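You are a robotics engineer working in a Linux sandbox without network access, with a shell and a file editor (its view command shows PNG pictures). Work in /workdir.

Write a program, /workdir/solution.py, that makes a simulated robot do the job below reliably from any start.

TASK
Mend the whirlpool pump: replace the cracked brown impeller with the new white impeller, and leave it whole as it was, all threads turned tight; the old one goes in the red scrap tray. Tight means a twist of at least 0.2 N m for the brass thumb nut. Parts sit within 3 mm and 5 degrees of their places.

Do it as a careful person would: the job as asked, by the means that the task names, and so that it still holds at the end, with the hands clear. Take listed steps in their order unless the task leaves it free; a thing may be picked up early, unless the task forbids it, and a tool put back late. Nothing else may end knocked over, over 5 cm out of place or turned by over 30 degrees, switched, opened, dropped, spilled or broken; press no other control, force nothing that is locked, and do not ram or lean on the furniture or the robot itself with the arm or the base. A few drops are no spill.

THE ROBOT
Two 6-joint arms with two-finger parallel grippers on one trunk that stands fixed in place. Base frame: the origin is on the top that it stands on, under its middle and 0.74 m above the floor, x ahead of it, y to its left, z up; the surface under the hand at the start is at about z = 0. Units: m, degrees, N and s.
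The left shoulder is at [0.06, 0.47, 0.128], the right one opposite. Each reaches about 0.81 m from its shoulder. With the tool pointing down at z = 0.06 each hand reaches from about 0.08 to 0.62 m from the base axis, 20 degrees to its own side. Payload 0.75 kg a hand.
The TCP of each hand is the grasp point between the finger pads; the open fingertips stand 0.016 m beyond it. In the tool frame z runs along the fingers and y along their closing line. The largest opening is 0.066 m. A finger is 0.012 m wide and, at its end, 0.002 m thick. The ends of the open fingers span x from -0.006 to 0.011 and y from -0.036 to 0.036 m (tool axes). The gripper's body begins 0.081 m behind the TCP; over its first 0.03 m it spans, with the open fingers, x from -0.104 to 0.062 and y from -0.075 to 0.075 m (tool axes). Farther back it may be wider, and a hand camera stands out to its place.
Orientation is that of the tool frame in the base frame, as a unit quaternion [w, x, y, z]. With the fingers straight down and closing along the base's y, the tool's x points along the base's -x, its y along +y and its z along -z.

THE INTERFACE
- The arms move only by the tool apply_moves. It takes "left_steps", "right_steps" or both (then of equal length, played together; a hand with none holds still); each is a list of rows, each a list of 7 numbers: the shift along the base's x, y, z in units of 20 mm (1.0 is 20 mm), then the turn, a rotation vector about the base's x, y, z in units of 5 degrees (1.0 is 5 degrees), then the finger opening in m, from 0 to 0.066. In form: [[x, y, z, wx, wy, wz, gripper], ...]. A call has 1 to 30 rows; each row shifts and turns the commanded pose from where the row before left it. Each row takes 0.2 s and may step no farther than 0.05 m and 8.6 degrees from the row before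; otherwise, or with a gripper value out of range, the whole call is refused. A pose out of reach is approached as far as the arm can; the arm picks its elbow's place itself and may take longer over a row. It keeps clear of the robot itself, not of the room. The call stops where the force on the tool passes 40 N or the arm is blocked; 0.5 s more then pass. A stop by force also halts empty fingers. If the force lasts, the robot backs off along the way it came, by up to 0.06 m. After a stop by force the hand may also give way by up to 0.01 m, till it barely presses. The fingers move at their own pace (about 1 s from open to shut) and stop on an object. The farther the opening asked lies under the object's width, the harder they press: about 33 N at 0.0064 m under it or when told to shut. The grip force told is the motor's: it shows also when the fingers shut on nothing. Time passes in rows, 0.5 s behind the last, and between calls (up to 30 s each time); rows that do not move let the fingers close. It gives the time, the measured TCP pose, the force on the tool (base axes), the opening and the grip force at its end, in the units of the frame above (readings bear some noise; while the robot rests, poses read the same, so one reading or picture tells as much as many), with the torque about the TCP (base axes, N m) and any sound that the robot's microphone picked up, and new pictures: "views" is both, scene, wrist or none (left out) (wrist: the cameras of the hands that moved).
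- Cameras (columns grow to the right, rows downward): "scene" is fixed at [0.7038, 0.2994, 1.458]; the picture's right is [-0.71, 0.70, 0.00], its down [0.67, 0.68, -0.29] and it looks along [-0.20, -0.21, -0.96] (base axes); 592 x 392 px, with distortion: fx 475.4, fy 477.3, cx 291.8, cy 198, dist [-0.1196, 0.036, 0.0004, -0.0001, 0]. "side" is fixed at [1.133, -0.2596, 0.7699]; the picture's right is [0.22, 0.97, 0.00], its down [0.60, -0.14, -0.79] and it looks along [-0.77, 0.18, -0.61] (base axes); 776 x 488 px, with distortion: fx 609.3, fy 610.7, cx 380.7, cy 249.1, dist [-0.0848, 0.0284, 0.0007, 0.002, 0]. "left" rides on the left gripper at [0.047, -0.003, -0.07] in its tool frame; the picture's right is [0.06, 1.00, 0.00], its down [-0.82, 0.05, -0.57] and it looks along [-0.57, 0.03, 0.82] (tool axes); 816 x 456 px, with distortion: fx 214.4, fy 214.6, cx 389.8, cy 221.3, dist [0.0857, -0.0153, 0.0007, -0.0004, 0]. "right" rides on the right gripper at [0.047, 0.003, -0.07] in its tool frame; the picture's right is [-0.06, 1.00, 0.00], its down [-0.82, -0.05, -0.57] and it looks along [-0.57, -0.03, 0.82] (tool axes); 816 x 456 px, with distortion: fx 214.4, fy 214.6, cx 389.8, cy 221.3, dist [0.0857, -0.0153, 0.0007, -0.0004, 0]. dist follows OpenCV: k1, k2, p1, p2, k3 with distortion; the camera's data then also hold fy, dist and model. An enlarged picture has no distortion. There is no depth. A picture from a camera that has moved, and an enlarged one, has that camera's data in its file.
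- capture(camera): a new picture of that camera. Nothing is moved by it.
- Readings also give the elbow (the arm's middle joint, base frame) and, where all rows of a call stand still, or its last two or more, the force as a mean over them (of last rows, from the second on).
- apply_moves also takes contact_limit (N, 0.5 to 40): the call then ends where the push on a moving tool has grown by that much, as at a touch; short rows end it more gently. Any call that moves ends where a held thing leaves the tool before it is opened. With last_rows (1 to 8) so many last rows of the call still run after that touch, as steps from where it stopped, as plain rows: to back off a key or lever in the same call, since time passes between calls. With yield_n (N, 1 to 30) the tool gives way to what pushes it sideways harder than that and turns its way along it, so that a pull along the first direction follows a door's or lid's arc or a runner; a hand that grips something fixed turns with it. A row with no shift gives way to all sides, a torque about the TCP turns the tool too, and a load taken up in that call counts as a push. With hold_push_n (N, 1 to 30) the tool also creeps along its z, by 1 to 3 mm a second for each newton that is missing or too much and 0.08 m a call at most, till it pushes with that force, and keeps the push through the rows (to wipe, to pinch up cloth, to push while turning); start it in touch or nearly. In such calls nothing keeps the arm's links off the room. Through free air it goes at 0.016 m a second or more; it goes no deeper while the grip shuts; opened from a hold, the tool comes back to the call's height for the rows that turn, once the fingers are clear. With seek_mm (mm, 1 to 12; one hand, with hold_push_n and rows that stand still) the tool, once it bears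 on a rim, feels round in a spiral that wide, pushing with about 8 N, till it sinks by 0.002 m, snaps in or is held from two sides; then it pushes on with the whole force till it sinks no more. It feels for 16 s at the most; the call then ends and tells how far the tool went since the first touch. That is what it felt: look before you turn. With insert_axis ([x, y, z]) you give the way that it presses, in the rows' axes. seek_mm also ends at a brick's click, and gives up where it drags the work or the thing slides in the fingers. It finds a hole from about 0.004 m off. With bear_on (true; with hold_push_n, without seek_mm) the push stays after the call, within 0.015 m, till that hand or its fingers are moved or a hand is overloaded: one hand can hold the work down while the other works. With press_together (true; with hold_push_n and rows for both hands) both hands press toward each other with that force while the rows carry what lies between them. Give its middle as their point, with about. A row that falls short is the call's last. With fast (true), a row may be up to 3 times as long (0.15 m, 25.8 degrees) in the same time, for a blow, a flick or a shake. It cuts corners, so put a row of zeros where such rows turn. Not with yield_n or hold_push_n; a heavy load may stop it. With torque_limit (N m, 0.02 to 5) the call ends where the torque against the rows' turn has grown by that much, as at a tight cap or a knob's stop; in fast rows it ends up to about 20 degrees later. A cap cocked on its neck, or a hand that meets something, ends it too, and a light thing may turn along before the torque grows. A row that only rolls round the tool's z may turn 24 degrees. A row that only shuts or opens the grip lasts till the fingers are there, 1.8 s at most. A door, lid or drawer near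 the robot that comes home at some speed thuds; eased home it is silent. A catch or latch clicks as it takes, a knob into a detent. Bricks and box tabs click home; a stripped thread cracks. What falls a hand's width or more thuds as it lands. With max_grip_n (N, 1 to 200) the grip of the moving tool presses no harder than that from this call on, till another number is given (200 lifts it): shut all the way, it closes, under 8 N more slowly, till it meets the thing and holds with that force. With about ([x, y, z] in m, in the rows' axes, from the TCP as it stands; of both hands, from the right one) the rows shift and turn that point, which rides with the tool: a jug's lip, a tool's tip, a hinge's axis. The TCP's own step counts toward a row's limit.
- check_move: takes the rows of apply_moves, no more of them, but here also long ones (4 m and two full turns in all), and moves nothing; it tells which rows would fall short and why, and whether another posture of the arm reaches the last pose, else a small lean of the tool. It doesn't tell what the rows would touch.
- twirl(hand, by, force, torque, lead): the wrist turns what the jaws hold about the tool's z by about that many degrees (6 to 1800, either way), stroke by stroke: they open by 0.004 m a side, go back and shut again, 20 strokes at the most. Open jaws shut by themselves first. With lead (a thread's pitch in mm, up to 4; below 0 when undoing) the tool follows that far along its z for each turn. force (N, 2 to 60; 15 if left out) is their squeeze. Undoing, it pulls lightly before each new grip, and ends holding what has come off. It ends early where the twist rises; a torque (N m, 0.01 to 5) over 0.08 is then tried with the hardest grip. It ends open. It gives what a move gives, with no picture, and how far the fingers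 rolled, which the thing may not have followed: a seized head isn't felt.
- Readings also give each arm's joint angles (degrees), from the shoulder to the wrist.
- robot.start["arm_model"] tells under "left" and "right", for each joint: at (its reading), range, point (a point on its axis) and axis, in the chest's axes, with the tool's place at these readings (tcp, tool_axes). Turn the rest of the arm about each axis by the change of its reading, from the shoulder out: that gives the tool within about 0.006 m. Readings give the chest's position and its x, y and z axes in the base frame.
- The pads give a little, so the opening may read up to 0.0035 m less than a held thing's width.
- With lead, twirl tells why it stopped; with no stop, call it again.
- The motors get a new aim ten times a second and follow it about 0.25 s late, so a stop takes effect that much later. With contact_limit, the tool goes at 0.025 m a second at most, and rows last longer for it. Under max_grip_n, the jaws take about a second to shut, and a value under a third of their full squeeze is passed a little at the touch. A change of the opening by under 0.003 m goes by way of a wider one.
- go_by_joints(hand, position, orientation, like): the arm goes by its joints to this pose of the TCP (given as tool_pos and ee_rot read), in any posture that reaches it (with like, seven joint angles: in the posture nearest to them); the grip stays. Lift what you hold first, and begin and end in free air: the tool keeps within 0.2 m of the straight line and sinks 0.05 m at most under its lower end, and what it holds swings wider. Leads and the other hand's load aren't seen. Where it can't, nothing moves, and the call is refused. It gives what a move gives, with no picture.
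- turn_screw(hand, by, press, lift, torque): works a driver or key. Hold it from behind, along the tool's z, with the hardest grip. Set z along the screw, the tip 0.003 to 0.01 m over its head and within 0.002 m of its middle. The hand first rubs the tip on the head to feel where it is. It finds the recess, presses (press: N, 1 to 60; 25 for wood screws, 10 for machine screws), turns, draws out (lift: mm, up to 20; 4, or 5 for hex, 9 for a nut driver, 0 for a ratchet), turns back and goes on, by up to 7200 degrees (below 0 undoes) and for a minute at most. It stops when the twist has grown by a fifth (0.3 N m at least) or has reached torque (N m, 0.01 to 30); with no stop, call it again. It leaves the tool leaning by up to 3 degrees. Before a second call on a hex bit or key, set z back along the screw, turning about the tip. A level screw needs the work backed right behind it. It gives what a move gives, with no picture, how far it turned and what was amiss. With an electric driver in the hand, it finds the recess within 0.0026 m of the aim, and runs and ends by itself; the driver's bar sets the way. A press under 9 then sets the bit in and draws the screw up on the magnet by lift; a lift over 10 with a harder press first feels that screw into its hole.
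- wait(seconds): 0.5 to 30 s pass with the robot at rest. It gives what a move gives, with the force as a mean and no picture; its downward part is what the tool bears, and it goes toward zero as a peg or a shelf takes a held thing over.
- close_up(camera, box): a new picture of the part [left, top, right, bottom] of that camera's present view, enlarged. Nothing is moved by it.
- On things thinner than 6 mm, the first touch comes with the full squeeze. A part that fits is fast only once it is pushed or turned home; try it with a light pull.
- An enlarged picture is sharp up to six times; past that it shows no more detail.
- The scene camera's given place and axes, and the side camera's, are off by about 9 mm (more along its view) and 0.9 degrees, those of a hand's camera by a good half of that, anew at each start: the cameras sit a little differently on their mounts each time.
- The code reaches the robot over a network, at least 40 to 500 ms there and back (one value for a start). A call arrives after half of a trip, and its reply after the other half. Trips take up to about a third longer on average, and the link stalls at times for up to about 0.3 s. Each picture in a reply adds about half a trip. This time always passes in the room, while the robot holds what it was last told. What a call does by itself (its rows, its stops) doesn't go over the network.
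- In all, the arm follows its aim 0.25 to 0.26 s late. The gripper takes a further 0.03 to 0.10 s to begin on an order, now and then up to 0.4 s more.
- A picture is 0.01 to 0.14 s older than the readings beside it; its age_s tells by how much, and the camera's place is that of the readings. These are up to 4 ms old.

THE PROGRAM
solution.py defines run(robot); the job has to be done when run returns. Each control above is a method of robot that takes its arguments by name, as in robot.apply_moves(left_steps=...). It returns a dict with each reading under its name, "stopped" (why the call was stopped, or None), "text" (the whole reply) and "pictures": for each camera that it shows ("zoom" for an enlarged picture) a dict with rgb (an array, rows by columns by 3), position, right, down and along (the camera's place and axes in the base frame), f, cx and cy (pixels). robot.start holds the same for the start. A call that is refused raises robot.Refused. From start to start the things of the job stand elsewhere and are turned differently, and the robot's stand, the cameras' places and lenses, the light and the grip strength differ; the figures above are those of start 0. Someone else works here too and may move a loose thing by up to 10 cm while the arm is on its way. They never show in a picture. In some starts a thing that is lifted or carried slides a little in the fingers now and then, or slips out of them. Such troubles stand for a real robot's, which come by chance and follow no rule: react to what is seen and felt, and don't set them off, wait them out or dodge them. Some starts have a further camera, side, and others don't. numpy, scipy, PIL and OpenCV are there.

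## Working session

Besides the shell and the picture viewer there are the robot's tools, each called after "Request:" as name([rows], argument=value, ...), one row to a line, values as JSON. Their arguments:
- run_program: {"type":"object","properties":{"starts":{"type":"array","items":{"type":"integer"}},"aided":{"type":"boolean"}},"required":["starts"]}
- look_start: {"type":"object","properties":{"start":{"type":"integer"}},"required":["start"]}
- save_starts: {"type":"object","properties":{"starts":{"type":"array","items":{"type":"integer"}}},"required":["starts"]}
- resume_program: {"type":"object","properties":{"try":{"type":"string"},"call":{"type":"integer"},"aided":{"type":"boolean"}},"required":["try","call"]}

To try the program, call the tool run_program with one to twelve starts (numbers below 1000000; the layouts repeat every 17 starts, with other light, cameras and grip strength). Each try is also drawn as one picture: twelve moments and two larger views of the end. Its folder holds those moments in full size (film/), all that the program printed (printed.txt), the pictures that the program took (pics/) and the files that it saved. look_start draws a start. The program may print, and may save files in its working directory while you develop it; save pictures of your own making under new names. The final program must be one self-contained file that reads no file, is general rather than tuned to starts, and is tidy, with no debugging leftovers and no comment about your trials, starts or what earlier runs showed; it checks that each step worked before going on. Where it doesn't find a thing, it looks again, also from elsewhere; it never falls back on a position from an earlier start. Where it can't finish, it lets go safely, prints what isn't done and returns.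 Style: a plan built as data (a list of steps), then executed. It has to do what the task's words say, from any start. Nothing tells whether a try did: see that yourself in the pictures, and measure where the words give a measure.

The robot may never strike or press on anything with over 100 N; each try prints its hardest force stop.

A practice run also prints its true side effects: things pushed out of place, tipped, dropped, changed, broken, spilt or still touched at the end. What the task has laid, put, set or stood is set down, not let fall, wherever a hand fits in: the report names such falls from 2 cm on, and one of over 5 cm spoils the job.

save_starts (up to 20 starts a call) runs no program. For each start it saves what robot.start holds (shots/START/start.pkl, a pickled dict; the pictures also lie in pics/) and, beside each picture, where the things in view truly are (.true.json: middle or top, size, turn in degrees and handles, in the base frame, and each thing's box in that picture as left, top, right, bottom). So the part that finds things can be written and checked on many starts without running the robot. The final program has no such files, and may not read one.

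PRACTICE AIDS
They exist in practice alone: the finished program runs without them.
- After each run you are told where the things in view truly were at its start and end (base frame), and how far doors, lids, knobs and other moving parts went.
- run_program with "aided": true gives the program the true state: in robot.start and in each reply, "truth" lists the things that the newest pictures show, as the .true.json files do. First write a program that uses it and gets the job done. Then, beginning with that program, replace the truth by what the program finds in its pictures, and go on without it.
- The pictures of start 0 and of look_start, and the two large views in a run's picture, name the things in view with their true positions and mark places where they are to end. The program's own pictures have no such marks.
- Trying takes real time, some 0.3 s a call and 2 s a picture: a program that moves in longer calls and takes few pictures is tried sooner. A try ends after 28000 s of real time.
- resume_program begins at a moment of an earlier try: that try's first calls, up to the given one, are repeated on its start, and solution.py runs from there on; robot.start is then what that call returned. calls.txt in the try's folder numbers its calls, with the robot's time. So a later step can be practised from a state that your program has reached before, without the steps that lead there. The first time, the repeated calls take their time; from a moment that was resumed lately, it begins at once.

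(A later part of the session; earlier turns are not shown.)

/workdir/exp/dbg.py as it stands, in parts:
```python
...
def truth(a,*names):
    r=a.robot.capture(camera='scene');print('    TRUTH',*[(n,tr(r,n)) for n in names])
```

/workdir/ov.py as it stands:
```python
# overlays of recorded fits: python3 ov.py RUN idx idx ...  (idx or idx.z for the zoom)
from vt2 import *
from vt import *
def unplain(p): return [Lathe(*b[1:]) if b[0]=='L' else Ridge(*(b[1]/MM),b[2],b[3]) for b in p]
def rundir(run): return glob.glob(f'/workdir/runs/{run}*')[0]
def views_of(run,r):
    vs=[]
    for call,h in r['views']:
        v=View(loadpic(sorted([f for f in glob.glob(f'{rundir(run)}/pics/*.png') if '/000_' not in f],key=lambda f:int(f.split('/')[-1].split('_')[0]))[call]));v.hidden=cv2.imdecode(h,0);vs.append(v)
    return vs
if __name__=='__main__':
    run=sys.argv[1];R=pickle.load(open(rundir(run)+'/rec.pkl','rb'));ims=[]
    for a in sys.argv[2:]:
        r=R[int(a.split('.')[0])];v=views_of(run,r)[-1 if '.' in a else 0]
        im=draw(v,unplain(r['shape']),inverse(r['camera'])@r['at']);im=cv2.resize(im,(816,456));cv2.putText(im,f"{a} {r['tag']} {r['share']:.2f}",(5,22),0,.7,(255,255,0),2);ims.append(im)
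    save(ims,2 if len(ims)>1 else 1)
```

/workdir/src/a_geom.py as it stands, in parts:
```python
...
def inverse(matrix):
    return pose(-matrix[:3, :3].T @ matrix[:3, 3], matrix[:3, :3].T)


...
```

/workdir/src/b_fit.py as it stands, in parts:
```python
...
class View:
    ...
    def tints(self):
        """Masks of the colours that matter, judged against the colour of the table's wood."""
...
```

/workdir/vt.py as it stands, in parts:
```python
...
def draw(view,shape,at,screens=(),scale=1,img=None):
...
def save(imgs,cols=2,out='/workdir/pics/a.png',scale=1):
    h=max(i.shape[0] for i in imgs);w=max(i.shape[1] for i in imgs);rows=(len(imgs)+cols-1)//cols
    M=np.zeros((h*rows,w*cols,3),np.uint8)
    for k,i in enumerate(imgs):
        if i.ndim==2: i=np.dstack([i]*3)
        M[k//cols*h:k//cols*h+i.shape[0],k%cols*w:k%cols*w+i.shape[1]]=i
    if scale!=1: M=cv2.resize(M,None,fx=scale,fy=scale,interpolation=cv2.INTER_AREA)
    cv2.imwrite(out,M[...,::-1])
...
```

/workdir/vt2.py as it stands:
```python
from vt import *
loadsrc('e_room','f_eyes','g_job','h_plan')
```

Request:
run_program(starts=[0,14,6,3], aided=true)

```text
start 0: the program ran to its end; ended at 1836 s after 822 calls; force stops 0; side effects: none; picture: runs/022_start0/film.png
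truly, at the start (base frame, m): pump motor middle [0.295, 0.034, 0.081], turned 119.0 degrees; pump cover middle [0.295, 0.034, 0.167], turned 119.0 degrees; new white impeller middle [0.561, -0.096, 0.016], turned -178.0 degrees; brass thumb nut middle [0.227, -0.004, 0.16], turned 119.0 degrees; brass thumb nut middle [0.354, -0.017, 0.16], turned 119.0 degrees; brass thumb nut middle [0.283, 0.111, 0.16], turned 119.0 degrees; cracked brown impeller middle [0.295, 0.034, 0.155], turned 119.0 degrees; red scrap tray middle [0.098, 0.16, 0.015], turned 150.0 degrees; pump leaflet middle [0.378, -0.398, 0.133], turned 140.0 degrees; green spares tray middle [0.516, -0.248, 0.007], turned 135.0 degrees
truly, at the end (base frame, m): pump motor middle [0.311, 0.018, 0.081], turned 121.0 degrees; pump cover middle [0.311, 0.019, 0.167], turned 122.0 degrees; new white impeller middle [0.311, 0.018, 0.155], turned -178.0 degrees; brass thumb nut middle [0.245, -0.023, 0.16], turned -166.0 degrees; brass thumb nut middle [0.372, -0.031, 0.16], turned -97.0 degrees; brass thumb nut middle [0.296, 0.094, 0.16], turned 165.0 degrees; cracked brown impeller middle [0.112, 0.168, 0.02], turned 104.0 degrees; scrap top [0.098, 0.16, 0.004], turned 150.0 degrees; pump leaflet middle [0.378, -0.398, 0.133], turned 140.0 degrees; yellow t-shirt middle [0.277, -0.644, 0.034]
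(0.2587, 0.1294, 0.3017) {'drop': 0}
find the things on the table
look the pump over
map the table
unscrew the first nut and lay it aside
unscrew the second nut and lay it aside
unscrew the third nut and lay it aside
   (call 220, t 573.7)
  the right arm was stopped in row 12 (right hand): the held thing left the tool; the commanded pose is now the measured one
lift the cover off and lay it aside
pull the brown impeller off and put it in the red tray
push the white impeller onto the shaft
put the cover back
screw the first nut on tight
screw the second nut on tight
screw the third nut on tight
take the hands away
The pump is mended.
sim 1835.7 real 2427 cpu 285

start 14: the program ran to its end; ended at 1690 s after 836 calls; force stops 0; side effects: none; picture: runs/022_start14/film.png
truly, at the start (base frame, m): pump motor middle [0.174, -0.099, 0.081], turned 126.0 degrees; pump cover middle [0.174, -0.099, 0.167], turned 126.0 degrees; new white impeller middle [0.561, -0.07, 0.016], turned 133.0 degrees; brass thumb nut middle [0.111, -0.145, 0.16], turned 126.0 degrees; brass thumb nut middle [0.238, -0.143, 0.16], turned 126.0 degrees; brass thumb nut middle [0.152, -0.024, 0.16], turned 126.0 degrees; cracked brown impeller middle [0.174, -0.099, 0.155], turned 126.0 degrees; scrap top [0.383, 0.039, 0.004], turned 138.0 degrees; pump leaflet middle [0.395, -0.424, 0.133], turned 140.0 degrees; red scrap tray middle [0.383, 0.039, 0.015], turned 138.0 degrees; green spares tray middle [0.511, -0.254, 0.007], turned 134.0 degrees
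truly, at the end (base frame, m): pump motor middle [0.174, -0.099, 0.081], turned 126.0 degrees; pump cover middle [0.175, -0.098, 0.167], turned 126.0 degrees; new white impeller middle [0.174, -0.099, 0.155], turned 66.0 degrees; brass thumb nut middle [0.111, -0.145, 0.16], turned 165.0 degrees; brass thumb nut middle [0.238, -0.143, 0.16], turned -177.0 degrees; brass thumb nut middle [0.153, -0.024, 0.16], turned 76.0 degrees; cracked brown impeller middle [0.384, 0.035, 0.02], turned 91.0 degrees; scrap top [0.383, 0.039, 0.004], turned 138.0 degrees; pump leaflet middle [0.395, -0.424, 0.133], turned 140.0 degrees; yellow t-shirt middle [0.277, -0.644, 0.034]; green spares tray middle [0.511, -0.254, 0.007], turned 134.0 degrees
(0.2819, 0.0608, 0.3015) {'drop': 0}
find the things on the table
look the pump over
map the table
unscrew the first nut and lay it aside
unscrew the second nut and lay it aside
unscrew the third nut and lay it aside
lift the cover off and lay it aside
pull the brown impeller off and put it in the red tray
push the white impeller onto the shaft
put the cover back
screw the first nut on tight
screw the second nut on tight
screw the third nut on tight
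take the hands away
The pump is mended.
sim 1689.5 real 2299 cpu 254

start 6: the program ran to its end; ended at 249 s after 123 calls; force stops 0; side effects: none; picture: runs/022_start6/film.png
truly, at the start (base frame, m): pump motor middle [0.177, -0.076, 0.081], turned 140.0 degrees; pump cover middle [0.178, -0.076, 0.167], turned 140.0 degrees; new white impeller middle [0.424, -0.154, 0.016], turned 90.0 degrees; brass thumb nut middle [0.127, -0.136, 0.16], turned 140.0 degrees; brass thumb nut middle [0.251, -0.104, 0.16], turned 140.0 degrees; brass thumb nut middle [0.139, -0.009, 0.16], turned 140.0 degrees; cracked brown impeller middle [0.177, -0.076, 0.155], turned 140.0 degrees; scrap top [0.085, 0.121, 0.004], turned 130.0 degrees; pump leaflet middle [0.395, -0.428, 0.133], turned 130.0 degrees; green spares tray middle [0.523, -0.248, 0.007], turned 132.0 degrees
truly, at the end (base frame, m): pump motor middle [0.177, -0.076, 0.081], turned 140.0 degrees; pump cover middle [0.178, -0.076, 0.167], turned 140.0 degrees; new white impeller middle [0.424, -0.154, 0.016], turned 90.0 degrees; brass thumb nut middle [0.253, -0.216, 0.019], turned 46.0 degrees; brass thumb nut middle [0.251, -0.104, 0.16], turned 140.0 degrees; brass thumb nut middle [0.139, -0.009, 0.16], turned 140.0 degrees; cracked brown impeller middle [0.177, -0.076, 0.155], turned 140.0 degrees; scrap top [0.085, 0.121, 0.004], turned 130.0 degrees; pump leaflet middle [0.395, -0.428, 0.133], turned 130.0 degrees; yellow t-shirt middle [0.277, -0.644, 0.034]
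(0.3005, 0.4697, 0.325) {'drop': 1}
find the things on the table
look the pump over
map the table
unscrew the first nut and lay it aside
  let go on purpose
   (call 96, t 199.8)
  no arm can take the first nut
   (call 102, t 208.8)
  no arm can take the first nut
   (call 108, t 218.2)
  no arm can take the first nut
   (call 114, t 227.4)
  no arm can take the first nut
   (call 120, t 236.3)
  no arm can take the first nut
Not done: unscrew the first nut and lay it aside; unscrew the second nut and lay it aside; unscrew the third nut and lay it aside; lift the cover off and lay it aside; pull the brown impeller off and put it in the red tray; push the white impeller onto the shaft; put the cover back; screw the first nut on tight; screw the second nut on tight; screw the third nut on tight; take the hands away
sim 248.6 real 336 cpu 66

start 3: the program ran to its end; ended at 305 s after 134 calls; force stops 0; side effects: none; picture: runs/022_start3/film.png
truly, at the start (base frame, m): pump motor middle [0.242, -0.046, 0.081], turned -170.0 degrees; pump cover middle [0.242, -0.045, 0.167], turned -170.0 degrees; new white impeller middle [0.475, -0.101, 0.016], turned 38.0 degrees; brass thumb nut middle [0.256, -0.122, 0.16], turned -170.0 degrees; brass thumb nut middle [0.309, -0.006, 0.16], turned -170.0 degrees; brass thumb nut middle [0.165, -0.032, 0.16], turned -170.0 degrees; cracked brown impeller middle [0.242, -0.046, 0.155], turned -170.0 degrees; scrap top [0.066, 0.158, 0.004], turned 151.0 degrees; red scrap tray middle [0.066, 0.158, 0.015], turned 151.0 degrees; green spares tray middle [0.516, -0.248, 0.007], turned 135.0 degrees; pump leaflet middle [0.435, -0.459, 0.133], turned 129.0 degrees
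truly, at the end (base frame, m): pump motor middle [0.242, -0.046, 0.081], turned -170.0 degrees; pump cover middle [0.242, -0.045, 0.167], turned -170.0 degrees; new white impeller middle [0.475, -0.101, 0.016], turned 38.0 degrees; brass thumb nut middle [0.246, -0.157, 0.011], turned 71.0 degrees; brass thumb nut middle [0.309, -0.006, 0.16], turned -170.0 degrees; brass thumb nut middle [0.165, -0.032, 0.16], turned -170.0 degrees; cracked brown impeller middle [0.242, -0.046, 0.155], turned -170.0 degrees; scrap top [0.066, 0.158, 0.004], turned 151.0 degrees; pump leaflet middle [0.435, -0.459, 0.133], turned 129.0 degrees; yellow t-shirt middle [0.277, -0.644, 0.034]
(0.2712, 0.0987, 0.3019) {'drop': 2}
find the things on the table
look the pump over
map the table
unscrew the first nut and lay it aside
  let go on purpose
   (call 98, t 225.0)
  no arm can take the first nut
   (call 104, t 234.4)
  no arm can take the first nut
   (call 116, t 261.4)
  no arm can take the first nut
   (call 125, t 282.8)
  the first nut is not where it should be
   (call 131, t 291.3)
  no arm can take the first nut
Not done: unscrew the first nut and lay it aside; unscrew the second nut and lay it aside; unscrew the third nut and lay it aside; lift the cover off and lay it aside; pull the brown impeller off and put it in the red tray; push the white impeller onto the shaft; put the cover back; screw the first nut on tight; screw the second nut on tight; screw the third nut on tight; take the hands away
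sim 304.5 real 398 cpu 84
```

View /workdir/runs/022_start0/film.png

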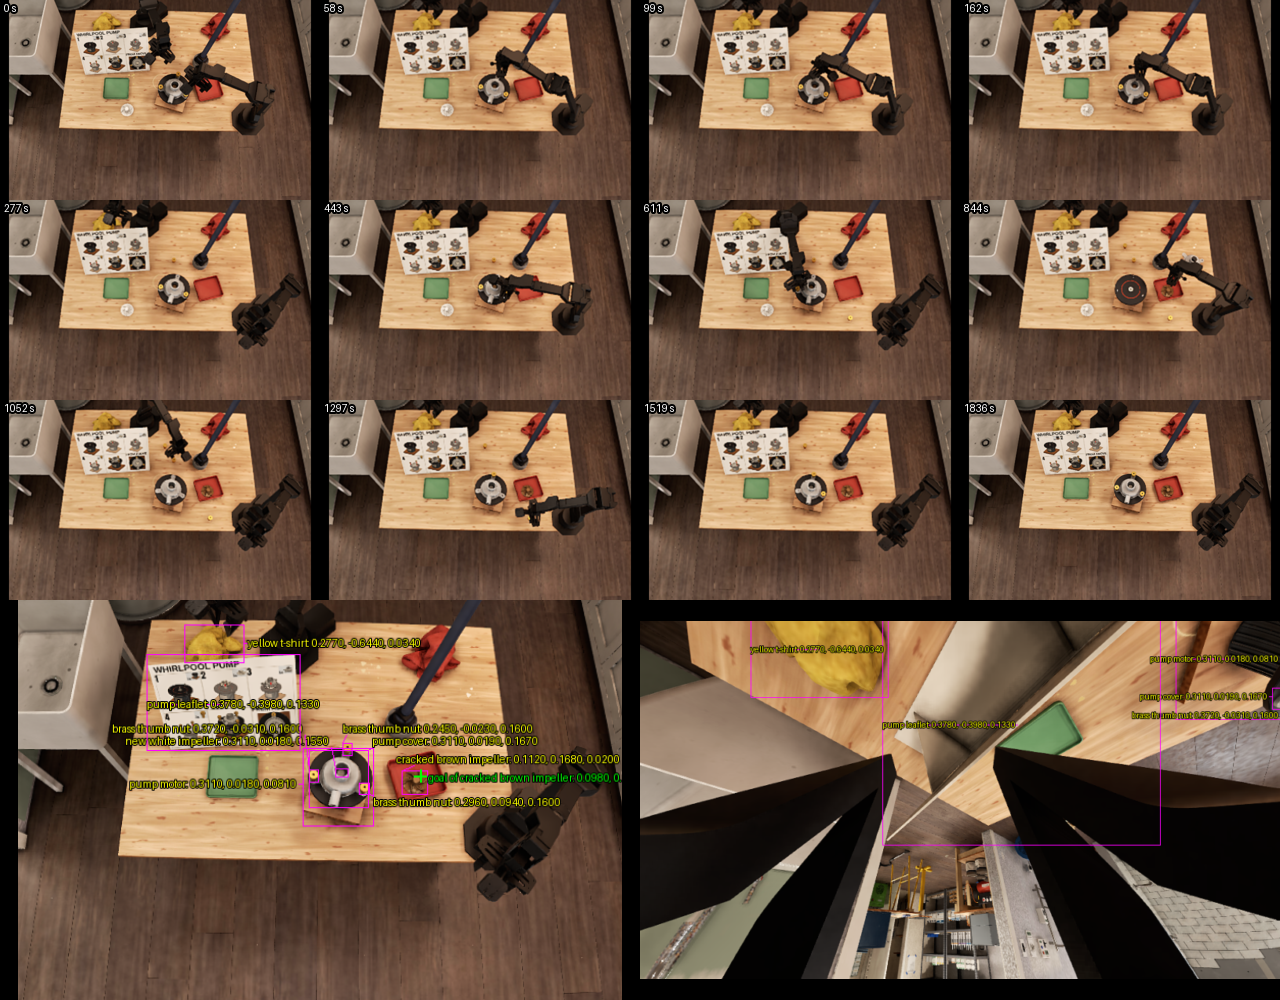

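```bash
cd /workdir; cat > brief.sh <<'EOF'
#!/bin/bash
# brief.sh RUN from to : log without sends/twists
awk -v a=${2:-0} -v b=${3:-99999} '$1>=a && $1<=b' runs/$1/log.txt | grep -v "^ *[0-9]* *[0-9.]* *\(>\|twist\|TRUTH\|#\|pattern\)" | cut -c1-110
EOF
cat > full.sh <<'EOF'
#!/bin/bash
awk -v a=${2:-0} -v b=${3:-99999} '$1>=a && $1<=b' runs/$1/log.txt | grep -v "twist" | sed 's/  */ /g' | cut -c1-${4:-170}
EOF
chmod +x *.sh; ./full.sh 022_start0 190 228; grep -n "TRUTH moto" runs/022_start0/log.txt | sed 's/  */ /g' | cut -d'|' -f1 | awk '{printf "%s:%s,%s,%s ", $2,$6,$7,$9}'; echo;  grep -B12 "= draw_tight" runs/022_start0/log.txt runs/022_start14/log.txt -h | grep -o "T-\?0\.[0-9]*\|= draw_tight.*\|DRAW_TIGHT\|= run_home.*\| g[0-9]* " | tr '\n' ' '
```

```text
 190 495.1 #45 nut 0.88 [349.5 -16.6 141.8] y-42.4 ax(0.1,-0.2)
 191 498.2 >r 4 p[352.3 -18.1 167.0] y-103 l-6 lag[0.9 -2.0 -8.5] [-2.1 0.2 -0.6] w46.4 g0 F[12.0, 16.6, 5.8] T-0.01 
 192 498.2 TRUTH leaf 378 -398 133 y140 t0
 193 498.2 #46 nut 0.78 [350.0 -16.5 141.8] y-42.4 ax(0.3,0.0)
 193 498.2 LOOSEN
 194 502.8 >r 9 p[350.0 -17.0 162.6] y47 l6 lag[-1.4 -0.9 -12.9] [-0.9 1.4 -0.1] w38.2 g0 F[4.8, 9.0, -1.6] T0.00 
 195 505.1 >r 6 p[349.3 -19.4 162.9] y71 l6 lag[-2.1 -3.3 -12.6] [-1.1 2.1 -0.6] w21.5 g33 F[-7.8, -11.7, -8.2] T-0.02 
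 196 508.3 >r 10 p[350.8 -19.8 170.3] y-103 l-6 lag[-0.6 -3.7 -5.2] [-2. 0.3 -0.1] w38.5 g0 F[-10.4, -13.0, -5.8] T-0.08 
 197 513.4 >r 16 p[351.2 -17.0 170.5] y-143 l-6 lag[-0.2 -0.9 -5.0] [-1.9 0.7 -0.9] w23.2 g10 F[5.5, 9.7, 1.7] T-0.03 
 198 517.9 >r 16 p[350.1 -19.9 168.5] y-103 l-6 lag[-1.3 -3.8 -7.0] [-2.1 0.3 -0.1] w38.0 g0 F[-6.3, -9.5, -5.3] T0.01 
 199 517.9 TRUTH moto 295 33 81 y118 t0 | nut 353 -19 161 y110 t0 | impe 295 33 155 y118 t0
 200 517.9 #47 nut 0.80 [350.0 -18.4 142.4] y-42.4 ax(-0.7,0.0)
 201 521.3 >r 1 p[350.6 -19.6 173.2] y-103 l-6 lag[-0.2 -4.1 -5.3] [-2. 0.1 -0.3] w38.0 g0 F[-9.6, -13.0, -7.4] T0.03 
 201 521.3 = recentre 0.00687
 202 526.5 >r 16 p[350.5 -17.3 172.1] y-144 l-5 lag[-0.3 -1.8 -6.4] [-2.2 1. -1. ] w23.4 g10 F[1.1, 0.6, 0.1] T-0.08 
 203 530.9 >r 16 p[350.1 -19.4 169.6] y-103 l-6 lag[-0.7 -3.9 -8.9] [-2.1 0.3 0.1] w38.2 g0 F[-5.9, -9.4, -6.9] T0.01 
 204 530.9 TRUTH nut 122 -126 19 y-112 t0 | nut 353 -19 162 y74 t0
 205 530.9 #48 nut 0.76 [349.3 -18.5 143.0] y-42.4 ax(0.7,0.1)
 206 534.2 >r 1 p[350.0 -19.6 173.3] y-103 l-6 lag[-0.2 -4.4 -8.2] [-2.1 0.3 0. ] w38.2 g0 F[-7.3, -11.9, -6.6] T0.05 
 206 534.2 = recentre 0.007445
 207 539.2 >r 16 p[350.1 -18.0 173.6] y-143 l-5 lag[-0.1 -2.8 -7.9] [-2.2 1.1 -0.7] w23.5 g8 F[-5.5, -7.9, 0.4] T-0.03 
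 208 543.6 >r 16 p[349.8 -18.7 172.5] y-103 l-6 lag[-0.4 -3.5 -9.0] [-2.4 0.4 0.2] w38.5 g0 F[-5.1, -9.9, -6.8] T0.02 
 209 543.6 TRUTH cove 295 34 167 y118 t0 | nut 353 -19 163 y38 t0
 210 543.6 #49 nut 0.82 [349.9 -18.5 143.2] y-42.4 ax(0.0,0.1)
 211 546.9 >r 1 p[349.1 -18.8 176.2] y-103 l-6 lag[-0.9 -3.3 -8.3] [-2.3 0.4 -0.1] w38.5 g0 F[-6.3, -10.4, -6.2] T-0.01 
 211 546.9 = recentre 0.007673
 211 546.9 LOOSEN
 212 549.7 >r 9 p[347.6 -18.0 173.2] y47 l6 lag[-2.4 -2.5 -11.3] [-1. 1.7 -0.2] w38.5 g0 F[-3.6, -5.3, -6.9] T-0.01 
 213 552.3 >r 6 p[349.0 -20.3 173.7] y70 l6 lag[-1.0 -4.8 -10.8] [-1. 2.3 -1. ] w23.8 g33 F[-5.8, -9.5, -4.8] T-0.14 
 214 555.5 >r 10 p[349.8 -19.3 178.4] y-103 l-6 lag[-0.2 -3.8 -6.1] [-1.9 0. 0.1] w38.0 g0 F[-7.9, -12.1, -6.9] T-0.02 
 215 560.6 >r 16 p[361.5 -20.5 181.5] y-145 l-7 lag[11.5 -5.0 -3.0] [-1.1 -0.2 -2.2] w19.9 g8 F[11.9, 12.5, 2.9] T-0.07 
 216 565.8 >r 16 p[349.8 -20.2 180.5] y-103 l-6 lag[-0.2 -4.7 -4.0] [-1.9 -0.2 0.3] w37.9 g1 F[-8.1, -12.2, -5.8] T-0.01 
 217 565.8 TRUTH moto 300 25 81 y118 t0 | cove 301 27 167 y118 t0 | impe 561 -96 16 y-178 t0 | nut 358 -27 163 y-108 t0 | impe 300 25 155 y118 t0
 218 565.8 #50 nut 0.82 [354.4 -26.4 144.7] y-42.4 ax(0.0,0.2)
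 219 569.6 >r 1 p[350.9 -20.4 181.1] y-103 l-6 lag[-2.1 -1.9 -4.0] [-1.7 0. -0.1] w38.0 g0 F[-0.3, -0.4, -0.2] T-0.04 
 219 569.6 = recentre 0.009226
 220 573.7 >r 16 p[369.5 -38.3 179.0] y81 l5 lag[0.0 0.0 0.0] [0. 0. 0.] w4.7 g4 F[6.1, 6.3, 5.2] T-0.01 stopped in row 12 (right hand): the held thing left the tool; the
 220 573.7 !!TROUBLE the right arm was stopped in row 12 (right hand): the held thing left the tool; the commanded pose is now the measured one
 220 573.7 RECOVER
 221 575.5 >r 1 p[366.7 -36.1 175.7] y80 l6 lag[-2.8 2.2 -3.3] [ 0.2 0.2 -0.2] w44.7 g0 F[3.8, 5.1, 0.8] T-0.01 
 222 577.5 >r 5 p[365.9 -37.0 226.4] y81 l6 lag[-3.6 1.3 2.4] [ 0.6 -0.2 0.2] w44.7 g0 F[-12.5, -18.3, -10.2] T-0.01 
 222 577.5 UNSCREW third nut
 222 577.5 SET_ROUND third nut 1
 222 577.5 = stance (right [-0.3 -0.5 7.0] y56.4 ax(2.8,4.2) DOWN -160 160)
 224 588.6 >r 33 p[350.3 -25.6 232.7] y-104 l-2 lag[-3.1 2.2 3.0] [-2.4 2. 0. ] w46.2 g0 F[-10.3, -16.3, -9.4] T0.07 
 225 588.6 TRUTH moto 311 25 81 y125 t0 | cove 310 25 167 y125 t0 | nut 375 -19 164 y7 t0 | nut 237 297 19 y-138 t0 | impe 311 25 155 y125 t0 | tray 516 -248 7 y135 t0
 225 588.6 #51 pump10 0.72 [307.2 26.6 136.2] y125.1 ax(-0.2,0.2)
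 225 588.6 #52 nut 0.86 [371.4 -18.0 145.4] y-34.9 ax(-0.3,0.0)
 225 588.6 = see_pump [-73.5 -26.8 8.9] y-160.0 ax(-0.1,0.2)
 226 593.8 >r 7 p[363.5 -18.0 211.0] y-103 l-3 lag[-5.2 4.5 1.5] [-2.3 1.8 0.2] w46.2 g0 F[6.8, 9.8, 5.7] T0.00 
 227 596.4 >r 7 p[371.7 -17.6 207.0] y-104 l-4 lag[-4.0 5.0 -3.9] [-2.4 2.4 -0.1] w46.2 g0 F[12.6, 17.5, 9.1] T-0.00 
 228 596.4 TRUTH nut 122 -126 19 y-112 t0 | tray 98 160 15 y150 t0 | leaf 378 -398 133 y140 t0
4:295,34,y119 53:295,34,y119 104:295,34,y119 157:295,34,y119 199:295,33,y118 217:300,25,y118 225:311,25,y125 235:311,24,y124 291:311,24,y124 340:311,24,y124 391:311,24,y124 415:311,24,y124 465:311,24,y124 526:311,24,y124 583:311,24,y124 651:311,24,y124 711:311,24,y124 749:311,21,y122 754:311,20,y122 764:311,19,y122 769:311,18,y121 
 g33  T0.36  g0  T-0.00 = run_home True  g0  T-0.02 DRAW_TIGHT  g0  T-0.02  g33  T0.06  g33  T0.32  g33  T0.44 = draw_tight True  g0  T0.02  g33  T0.05  g33  T0.16  g33  T0.17  g33  T0.17  g33  T0.23  g33  T0.24  g33  T0.21  g33  T0.26  g33  T0.16  g33  T0.12  g0  T0.01 = draw_tight False  g0  T-0.02 = run_home True  g0  T-0.01 DRAW_TIGHT  g0  T-0.02  g33  T0.02  g33  T0.32  g33  T0.30  g33  T0.43 = draw_tight True  g33  T-0.01  g33  T0.21  g33  T0.20  g33  T0.22  g33  T0.19  g33  T0.29  g33  T0.31  g33  T0.31  g33  T0.31  g33  T0.37  g33  T0.38  g33  T0.41 = draw_tight True  g32  T0.04  g33  T0.27  g33  T0.28  g33  T0.30  g33  T0.26  g33  T0.29  g33  T0.29  g33  T0.23  g33  T0.24  g33  T0.10  g33  T0.10  g0  T0.05 = draw_tight False  g32  T0.40  g0  T-0.02 = run_home True  g0  T-0.02 DRAW_TIGHT  g0  T-0.04  g33  T0.02  g33  T0.33  g33  T0.51 = draw_tight True  g0  T-0.02 DRAW_TIGHT  g0  T0.04  g33  T0.01  g33  T0.23  g33  T0.31  g33  T0.28  g33  T0.28  g33  T0.34  g33  T0.38  g33  T0.42 = draw_tight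 True = run_home True  g0  T-0.02 DRAW_TIGHT  g0  T0.00  g33  T0.05  g33  T0.28  g33  T0.32  g33  T0.39  g33  T0.41 = draw_tight True 
```

```bash
cd /workdir && export OMP_NUM_THREADS=1; ./full.sh 022_start6 85 102 | grep -v ">"; echo; ./full.sh 022_start3 86 131 | grep -v "RECOVER\|LAY_AS\|PICK\|LOCATE"; python3 - <<'EOF'
from ov import *
ims=[]
for run in ('022_start6','022_start3'):
    R=pickle.load(open(rundir(run)+'/rec.pkl','rb'));r=R[-1]
    for v in views_of(run,r): ims.append(cv2.resize(draw(v,unplain(r['shape']),inverse(r['camera'])@r['at']),(816,456)))
save(ims,2)
EOF
```

```text
 86 178.7 PICK first nut
 86 178.7 LOCATE first nut
 86 178.7 INSPECT first nut 
 88 181.2 TRUTH nut 253 -216 19 y46 t180
 88 181.2 pattern brass 2 0.81 [207.0 -194.1 143.3] y0.0 ax(0.0,0.0)
 90 181.2 #21 nut 0.42 [213.7 -202.2 158.3] y0.7 ax(-18.5,13.4)
 90 181.2 CHANGES
 90 181.2 WITHDRAW
 92 192.8 INSPECT first nut 
 94 199.8 pattern brass 2 1.00 [248.8 -219.1 0.0] y0.0 ax(0.0,0.0)
 96 199.8 #22 nut 0.83 [248.7 -213.8 39.6] y-118.8 ax(-0.3,0.4) DOWN
 96 199.8 !!TROUBLE no arm can take the first nut
 96 199.8 RECOVER
 98 205.8 PICK first nut
 98 205.8 LOCATE first nut
 98 205.8 INSPECT first nut 
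 100 208.8 pattern brass 2 1.00 [245.6 -219.3 0.0] y0.0 ax(0.0,0.0)
 102 208.8 #23 nut 0.83 [248.9 -214.2 40.1] y-119.1 ax(-0.2,0.4) DOWN
 102 208.8 !!TROUBLE no arm can take the first nut
 102 208.8 RECOVER

 86 199.2 >r 1 p[259.0 -139.8 221.8] y-269 l-0 lag[-1.0 3.4 -4.3] [-0.9 1.6 0.1] w40.4 g0 F[3.7, 5.5, 3.8] T-0.04 heard: thud
 87 200.7 >r 1 p[259.0 -139.8 221.6] y-269 l-0 lag[-1.0 3.4 -4.5] [-0.9 1.6 0.1] w55.0 g0 F[2.9, 6.9, 3.7] T-0.04 
 88 202.3 >r 5 p[258.6 -143.5 268.0] y-269 l0 lag[-1.4 -0.3 -3.1] [-0.6 1.5 0.1] w55.0 g0 F[-2.2, -5.6, -7.0] T0.04 
 88 202.3 INSPECT first nut 
 89 206.2 >r 5 p[260.1 -137.6 310.6] y59 l-1 lag[0.1 -0.8 1.4] [-0. 1. 0.1] w66.1 g0 F[-1.8, -3.8, -1.3] T0.05 
 90 206.2 TRUTH nut 246 -157 11 y71 t77
 90 206.2 pattern brass 2 0.94 [245.7 -161.9 139.2] y0.0 ax(0.0,0.0)
 92 206.2 #21 nut 0.46 [248.9 -169.3 136.8] y-0.0 ax(-10.0,78.2)
 92 206.2 CHANGES
 92 206.2 WITHDRAW
 93 217.5 >r 14 p[296.9 -470.1 336.8] y0 l15 lag[-1.0 -0.1 5.0] [0.9 0.4 0.1] w66.1 g0 F[7.4, -0.8, 8.1] T0.03 
 94 217.5 INSPECT first nut 
 95 225.0 >r 22 p[251.0 -151.3 173.1] y88 l0 lag[-2.4 -0.7 3.1] [ 0.1 1.1 -0.2] w66.1 g0 F[-0.2, 0.7, 5.1] T0.00 
 96 225.0 pattern brass 2 1.00 [254.0 -155.3 0.0] y0.0 ax(0.0,0.0)
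 98 225.0 #22 nut 0.51 [225.7 -154.6 4.1] y-1.1 ax(79.6,-1.4)
 98 225.0 !!TROUBLE no arm can take the first nut
 99 229.9 >r 1 p[250.8 -151.8 172.1] y88 l-0 lag[-2.6 -1.2 2.1] [ 0. 1.1 -0.2] w66.1 g0 F[-0.3, -0.6, 3.1] T0.00 
 100 231.6 >r 5 p[251.5 -152.3 209.6] y88 l-1 lag[-1.9 -1.7 -5.4] [-1.1 1.8 -0. ] w66.1 g0 F[-1.1, -0.6, -6.2] T-0.02 
 100 231.6 INSPECT first nut 
 101 234.4 >r 5 p[226.8 -150.1 171.0] y77 l-1 lag[-0.0 -0.4 1.0] [-0.3 1.2 -0.2] w66.1 g0 F[5.1, 8.8, 3.6] T0.01 
 102 234.4 pattern brass 2 1.00 [255.6 -154.5 0.0] y0.0 ax(0.0,0.0)
 104 234.4 #23 nut 0.77 [226.7 -150.0 7.0] y8.3 ax(74.8,-9.6)
 104 234.4 !!TROUBLE no arm can take the first nut
 105 239.0 >r 1 p[226.6 -150.4 170.6] y77 l-1 lag[-0.2 -0.7 0.6] [-0.3 1.2 -0.2] w66.1 g0 F[3.3, 6.7, 3.2] T0.02 
 106 240.6 >r 5 p[226.0 -151.6 208.8] y77 l-1 lag[-0.8 -1.9 -6.2] [-1.1 1.6 -0.2] w66.1 g0 F[1.5, 1.5, -5.9] T0.02 
 106 240.6 INSPECT first nut 
 107 243.5 >r 5 p[227.0 -147.8 310.4] y63 l-1 lag[-2.0 -2.2 1.2] [-0.1 1. 0.3] w66.1 g0 F[-6.4, -10.1, -9.3] T0.01 
 108 243.5 pattern brass 2 0.94 [234.7 -167.0 139.2] y0.0 ax(0.0,0.0)
 110 243.5 #24 nut 0.50 [239.1 -173.3 139.2] y-0.0 ax(-9.9,77.5)
 110 243.5 CHANGES
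 110 243.5 WITHDRAW
 111 254.0 >r 14 p[298.3 -469.5 333.8] y0 l15 lag[0.4 0.5 2.0] [0.6 0.5 0.4] w66.1 g0 F[6.8, 0.4, 8.6] T-0.05 
 112 254.0 INSPECT first nut 
 113 261.4 >r 22 p[249.3 -153.8 175.4] y88 l0 lag[-4.1 -3.2 5.4] [ 0.1 1.1 -0.3] w66.1 g0 F[-1.5, -1.6, 2.7] T-0.04 
 114 261.4 pattern brass 2 1.00 [254.3 -155.6 0.0] y0.0 ax(0.0,0.0)
 116 261.4 #25 nut 0.52 [264.4 -148.0 5.1] y-1.5 ax(-72.5,1.7)
 116 261.4 !!TROUBLE no arm can take the first nut
 117 266.0 >r 1 p[249.2 -153.7 175.1] y88 l-0 lag[-4.2 -3.1 5.1] [ 0. 1.1 -0.3] w66.1 g0 F[-0.8, -1.7, 2.0] T-0.04 
 118 267.7 >r 5 p[250.0 -152.6 213.4] y88 l-1 lag[-3.4 -2.0 -1.6] [-0.6 1.5 -0.3] w66.1 g0 F[-2.1, -3.8, -6.1] T-0.01 
 118 267.7 INSPECT first nut 
 119 270.4 >r 5 p[264.5 -144.4 311.2] y58 l-0 lag[-2.6 -0.7 2.0] [0.2 1. 0.1] w66.1 g0 F[-6.5, -11.2, -9.2] T-0.01 
 120 270.4 pattern brass 2 0.88 [246.1 -165.5 139.2] y0.0 ax(0.0,0.0)
 122 270.4 #26 nut 0.53 [249.6 -171.0 134.0] y-0.1 ax(-9.9,77.6)
 122 270.4 = best_grip (right [0.3 1.2 6.9] y75.6 ax(-2.5,-9.7) DOWN)
 123 282.8 >r 9 p[242.7 -139.3 197.6] y75 l-10 lag[-2.1 1.3 3.0] [-0. 1.1 -0.4] w46.0 g0 F[4.8, 7.9, 4.7] T-0.02 
 125 282.8 #27 nut 0.47 [248.8 -170.7 120.4] y0.4 ax(-10.3,76.9)
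 125 282.8 !!TROUBLE the first nut is not where it should be
 126 286.1 >r 1 p[242.6 -139.8 196.3] y75 l-10 lag[-2.2 0.8 1.7] [-0.1 1.1 -0.4] w61.0 g0 F[-0.7, 0.0, -0.4] T0.03 
 127 287.8 >r 5 p[242.8 -141.1 237.8] y75 l-11 lag[-2.0 -0.5 -1.8] [-0.4 1.2 -0.2] w61.0 g0 F[-3.9, -6.1, -5.8] T-0.01 
 127 287.8 INSPECT first nut 
 128 291.3 >r 6 p[251.5 -168.3 172.0] y58 l-0 lag[-0.8 -1.5 2.0] [-0. 0.9 0.6] w66.1 g0 F[3.7, 7.9, 3.9] T0.01 
 129 291.3 pattern brass 2 1.00 [255.3 -155.5 0.0] y0.0 ax(0.0,0.0)
 131 291.3 #28 nut 0.57 [227.1 -153.4 1.5] y-5.3 ax(75.7,-6.4)
 131 291.3 !!TROUBLE no arm can take the first nut
```

View /workdir/pics/a.png

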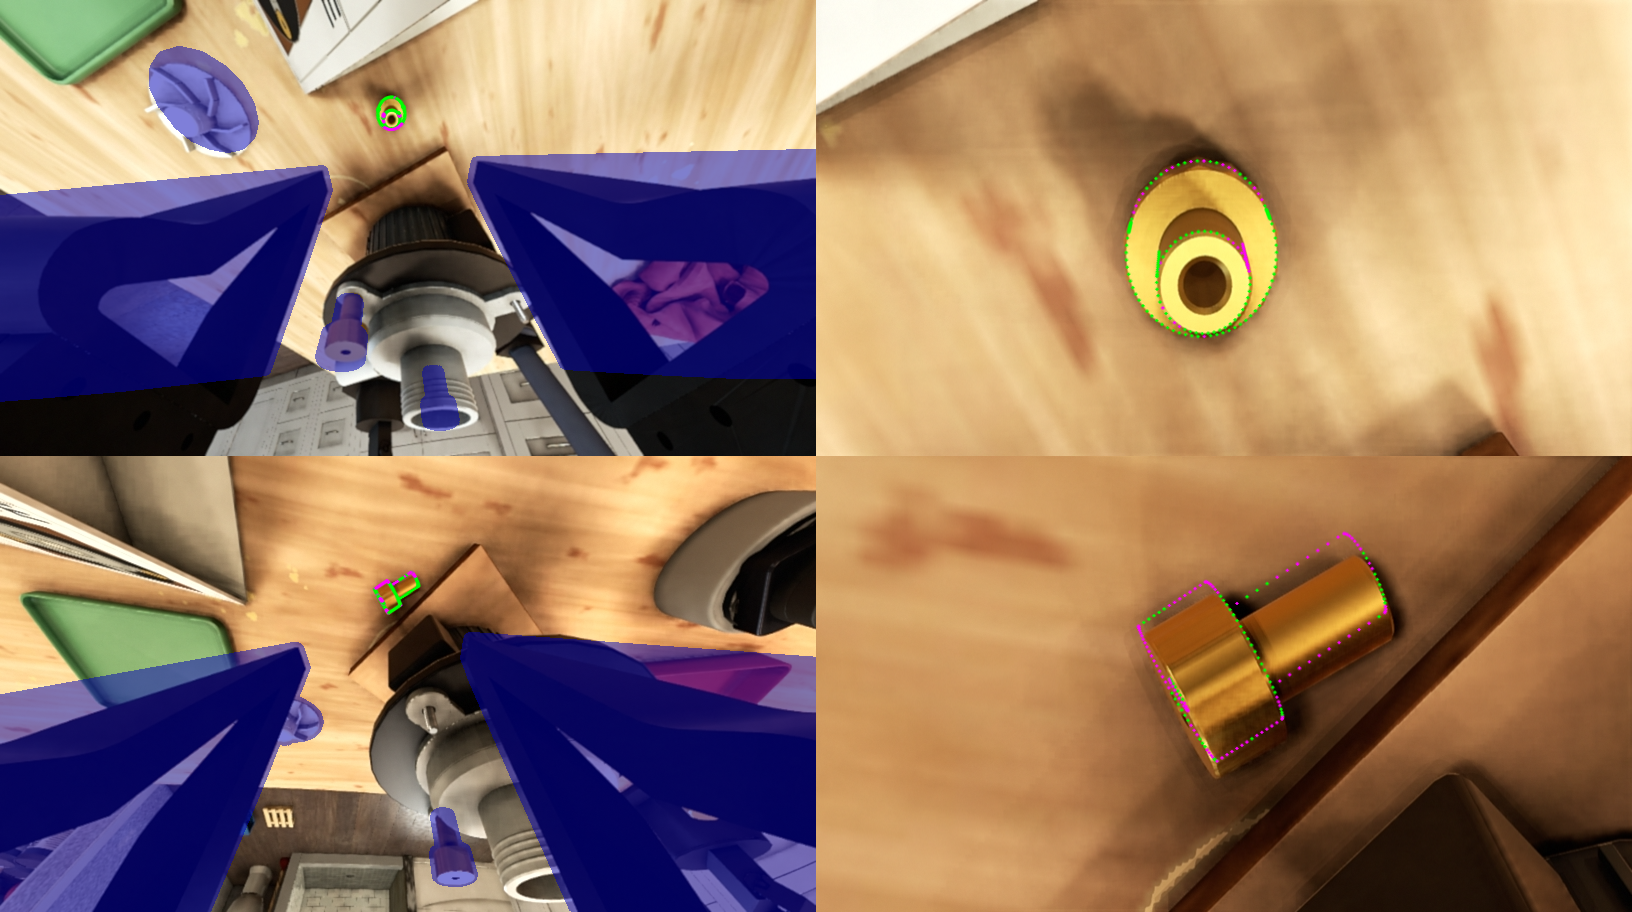

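```bash
cd /workdir && export OMP_NUM_THREADS=1; python3 - <<'EOF'
from ov import *
print([t for t in truth(3) if 'motor' in t['name']])
ims=[]
for run,i in (('022_start6',22),('022_start3',22),('022_start3',28),('022_start3',21),('021_start3',23),('021_start6',23)):
    R=pickle.load(open(rundir(run)+'/rec.pkl','rb'));r=R[i]
    v=max(views_of(run,r),key=lambda v:v.focal[0]);l=np.log(v.smooth+8);y=l[...,1]-l[...,2];z=l[...,0]-l[...,2]
    g=lambda a:np.dstack([np.clip(a,0,255).astype(np.uint8)]*3)
    ims+= [cv2.resize(k,(408,228)) for k in (v.rgb,g(v.tints['brass']*255.),g(y*200),g((v.smooth[...,1]-v.smooth[...,2])*1.5))]
save(ims,4)
EOF
```

```text
Traceback (most recent call last):
  File "<stdin>", line 2, in <module>
NameError: name 'truth' is not defined
```

View /workdir/pics/a.png

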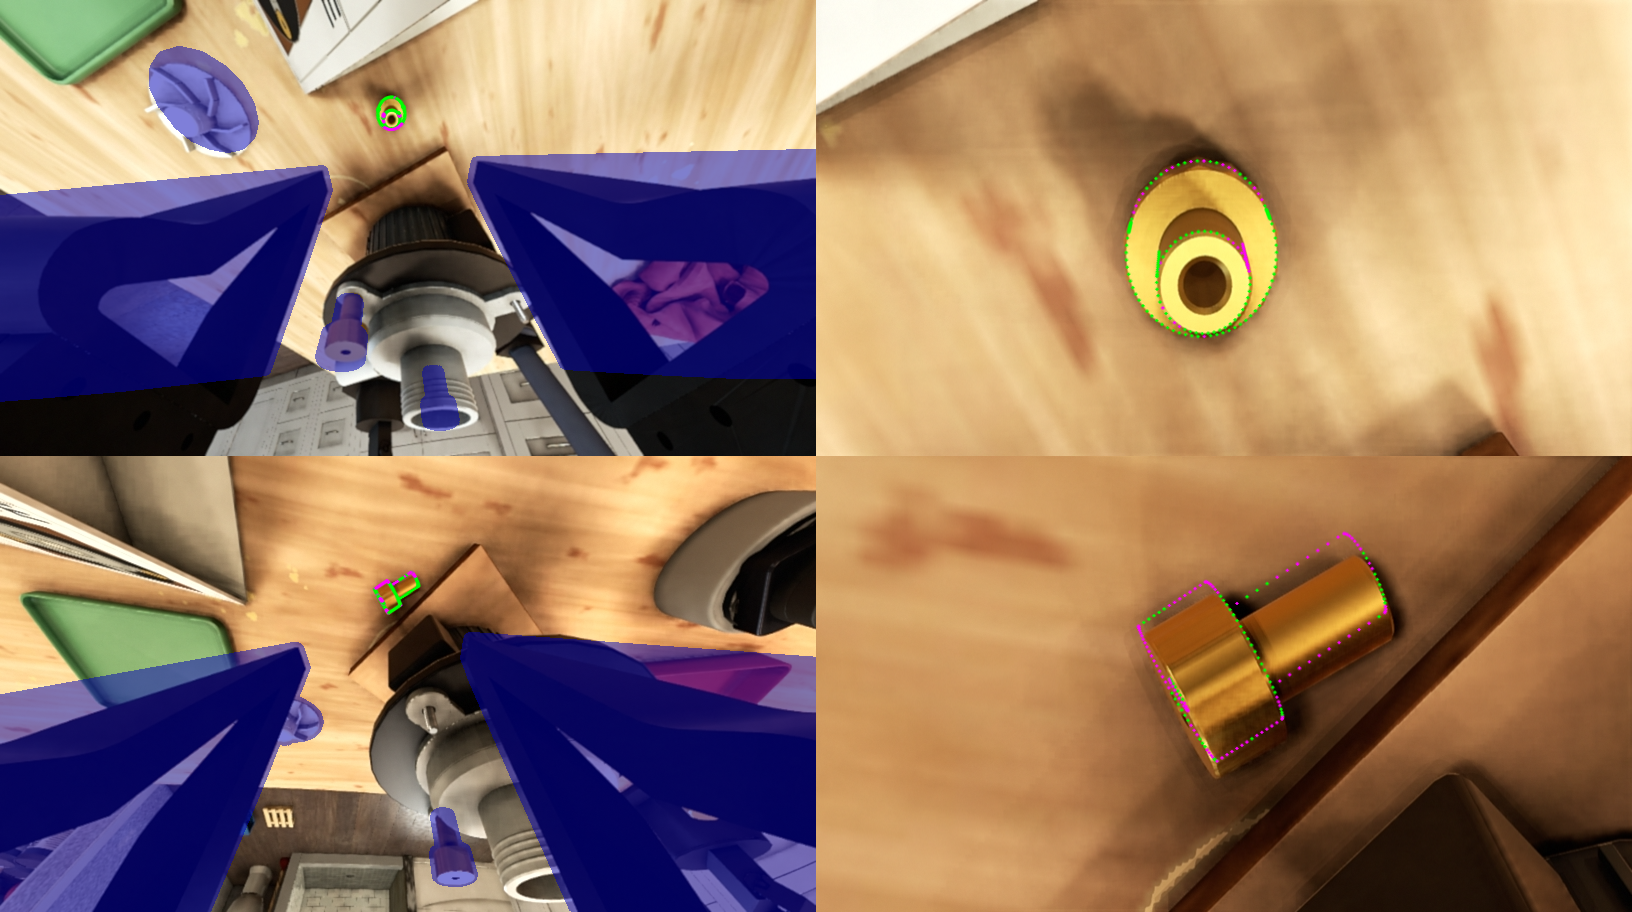

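```bash
cd /workdir && export OMP_NUM_THREADS=1; python3 -c "
import json
print([t for t in json.load(open('shots/3/pics/000_scene.true.json')) if 'motor' in t['name']])" ; python3 - <<'EOF'
from ov import *
ims=[]
for run,i in (('022_start6',22),('022_start3',22),('022_start3',28),('021_start3',23),('021_start6',23)):
    R=pickle.load(open(rundir(run)+'/rec.pkl','rb'));r=R[i]
    v=max(views_of(run,r),key=lambda v:v.focal[0]);l=np.log(v.smooth+8);y=l[...,1]-l[...,2];z=l[...,0]-l[...,2]
    g=lambda a:np.dstack([np.clip(a,0,255).astype(np.uint8)]*3)
    ims+= [cv2.resize(k,(340,190)) for k in (v.rgb,g(v.tints['brass']*255.),g(y*200),g(z*120))]
save(ims,4)
EOF
```

```text
Traceback (most recent call last):
  File "<string>", line 3, in <module>
    print([t for t in json.load(open('shots/3/pics/000_scene.true.json')) if 'motor' in t['name']])
                                                                                        ~^^^^^^^^
TypeError: string indices must be integers, not 'str'
```

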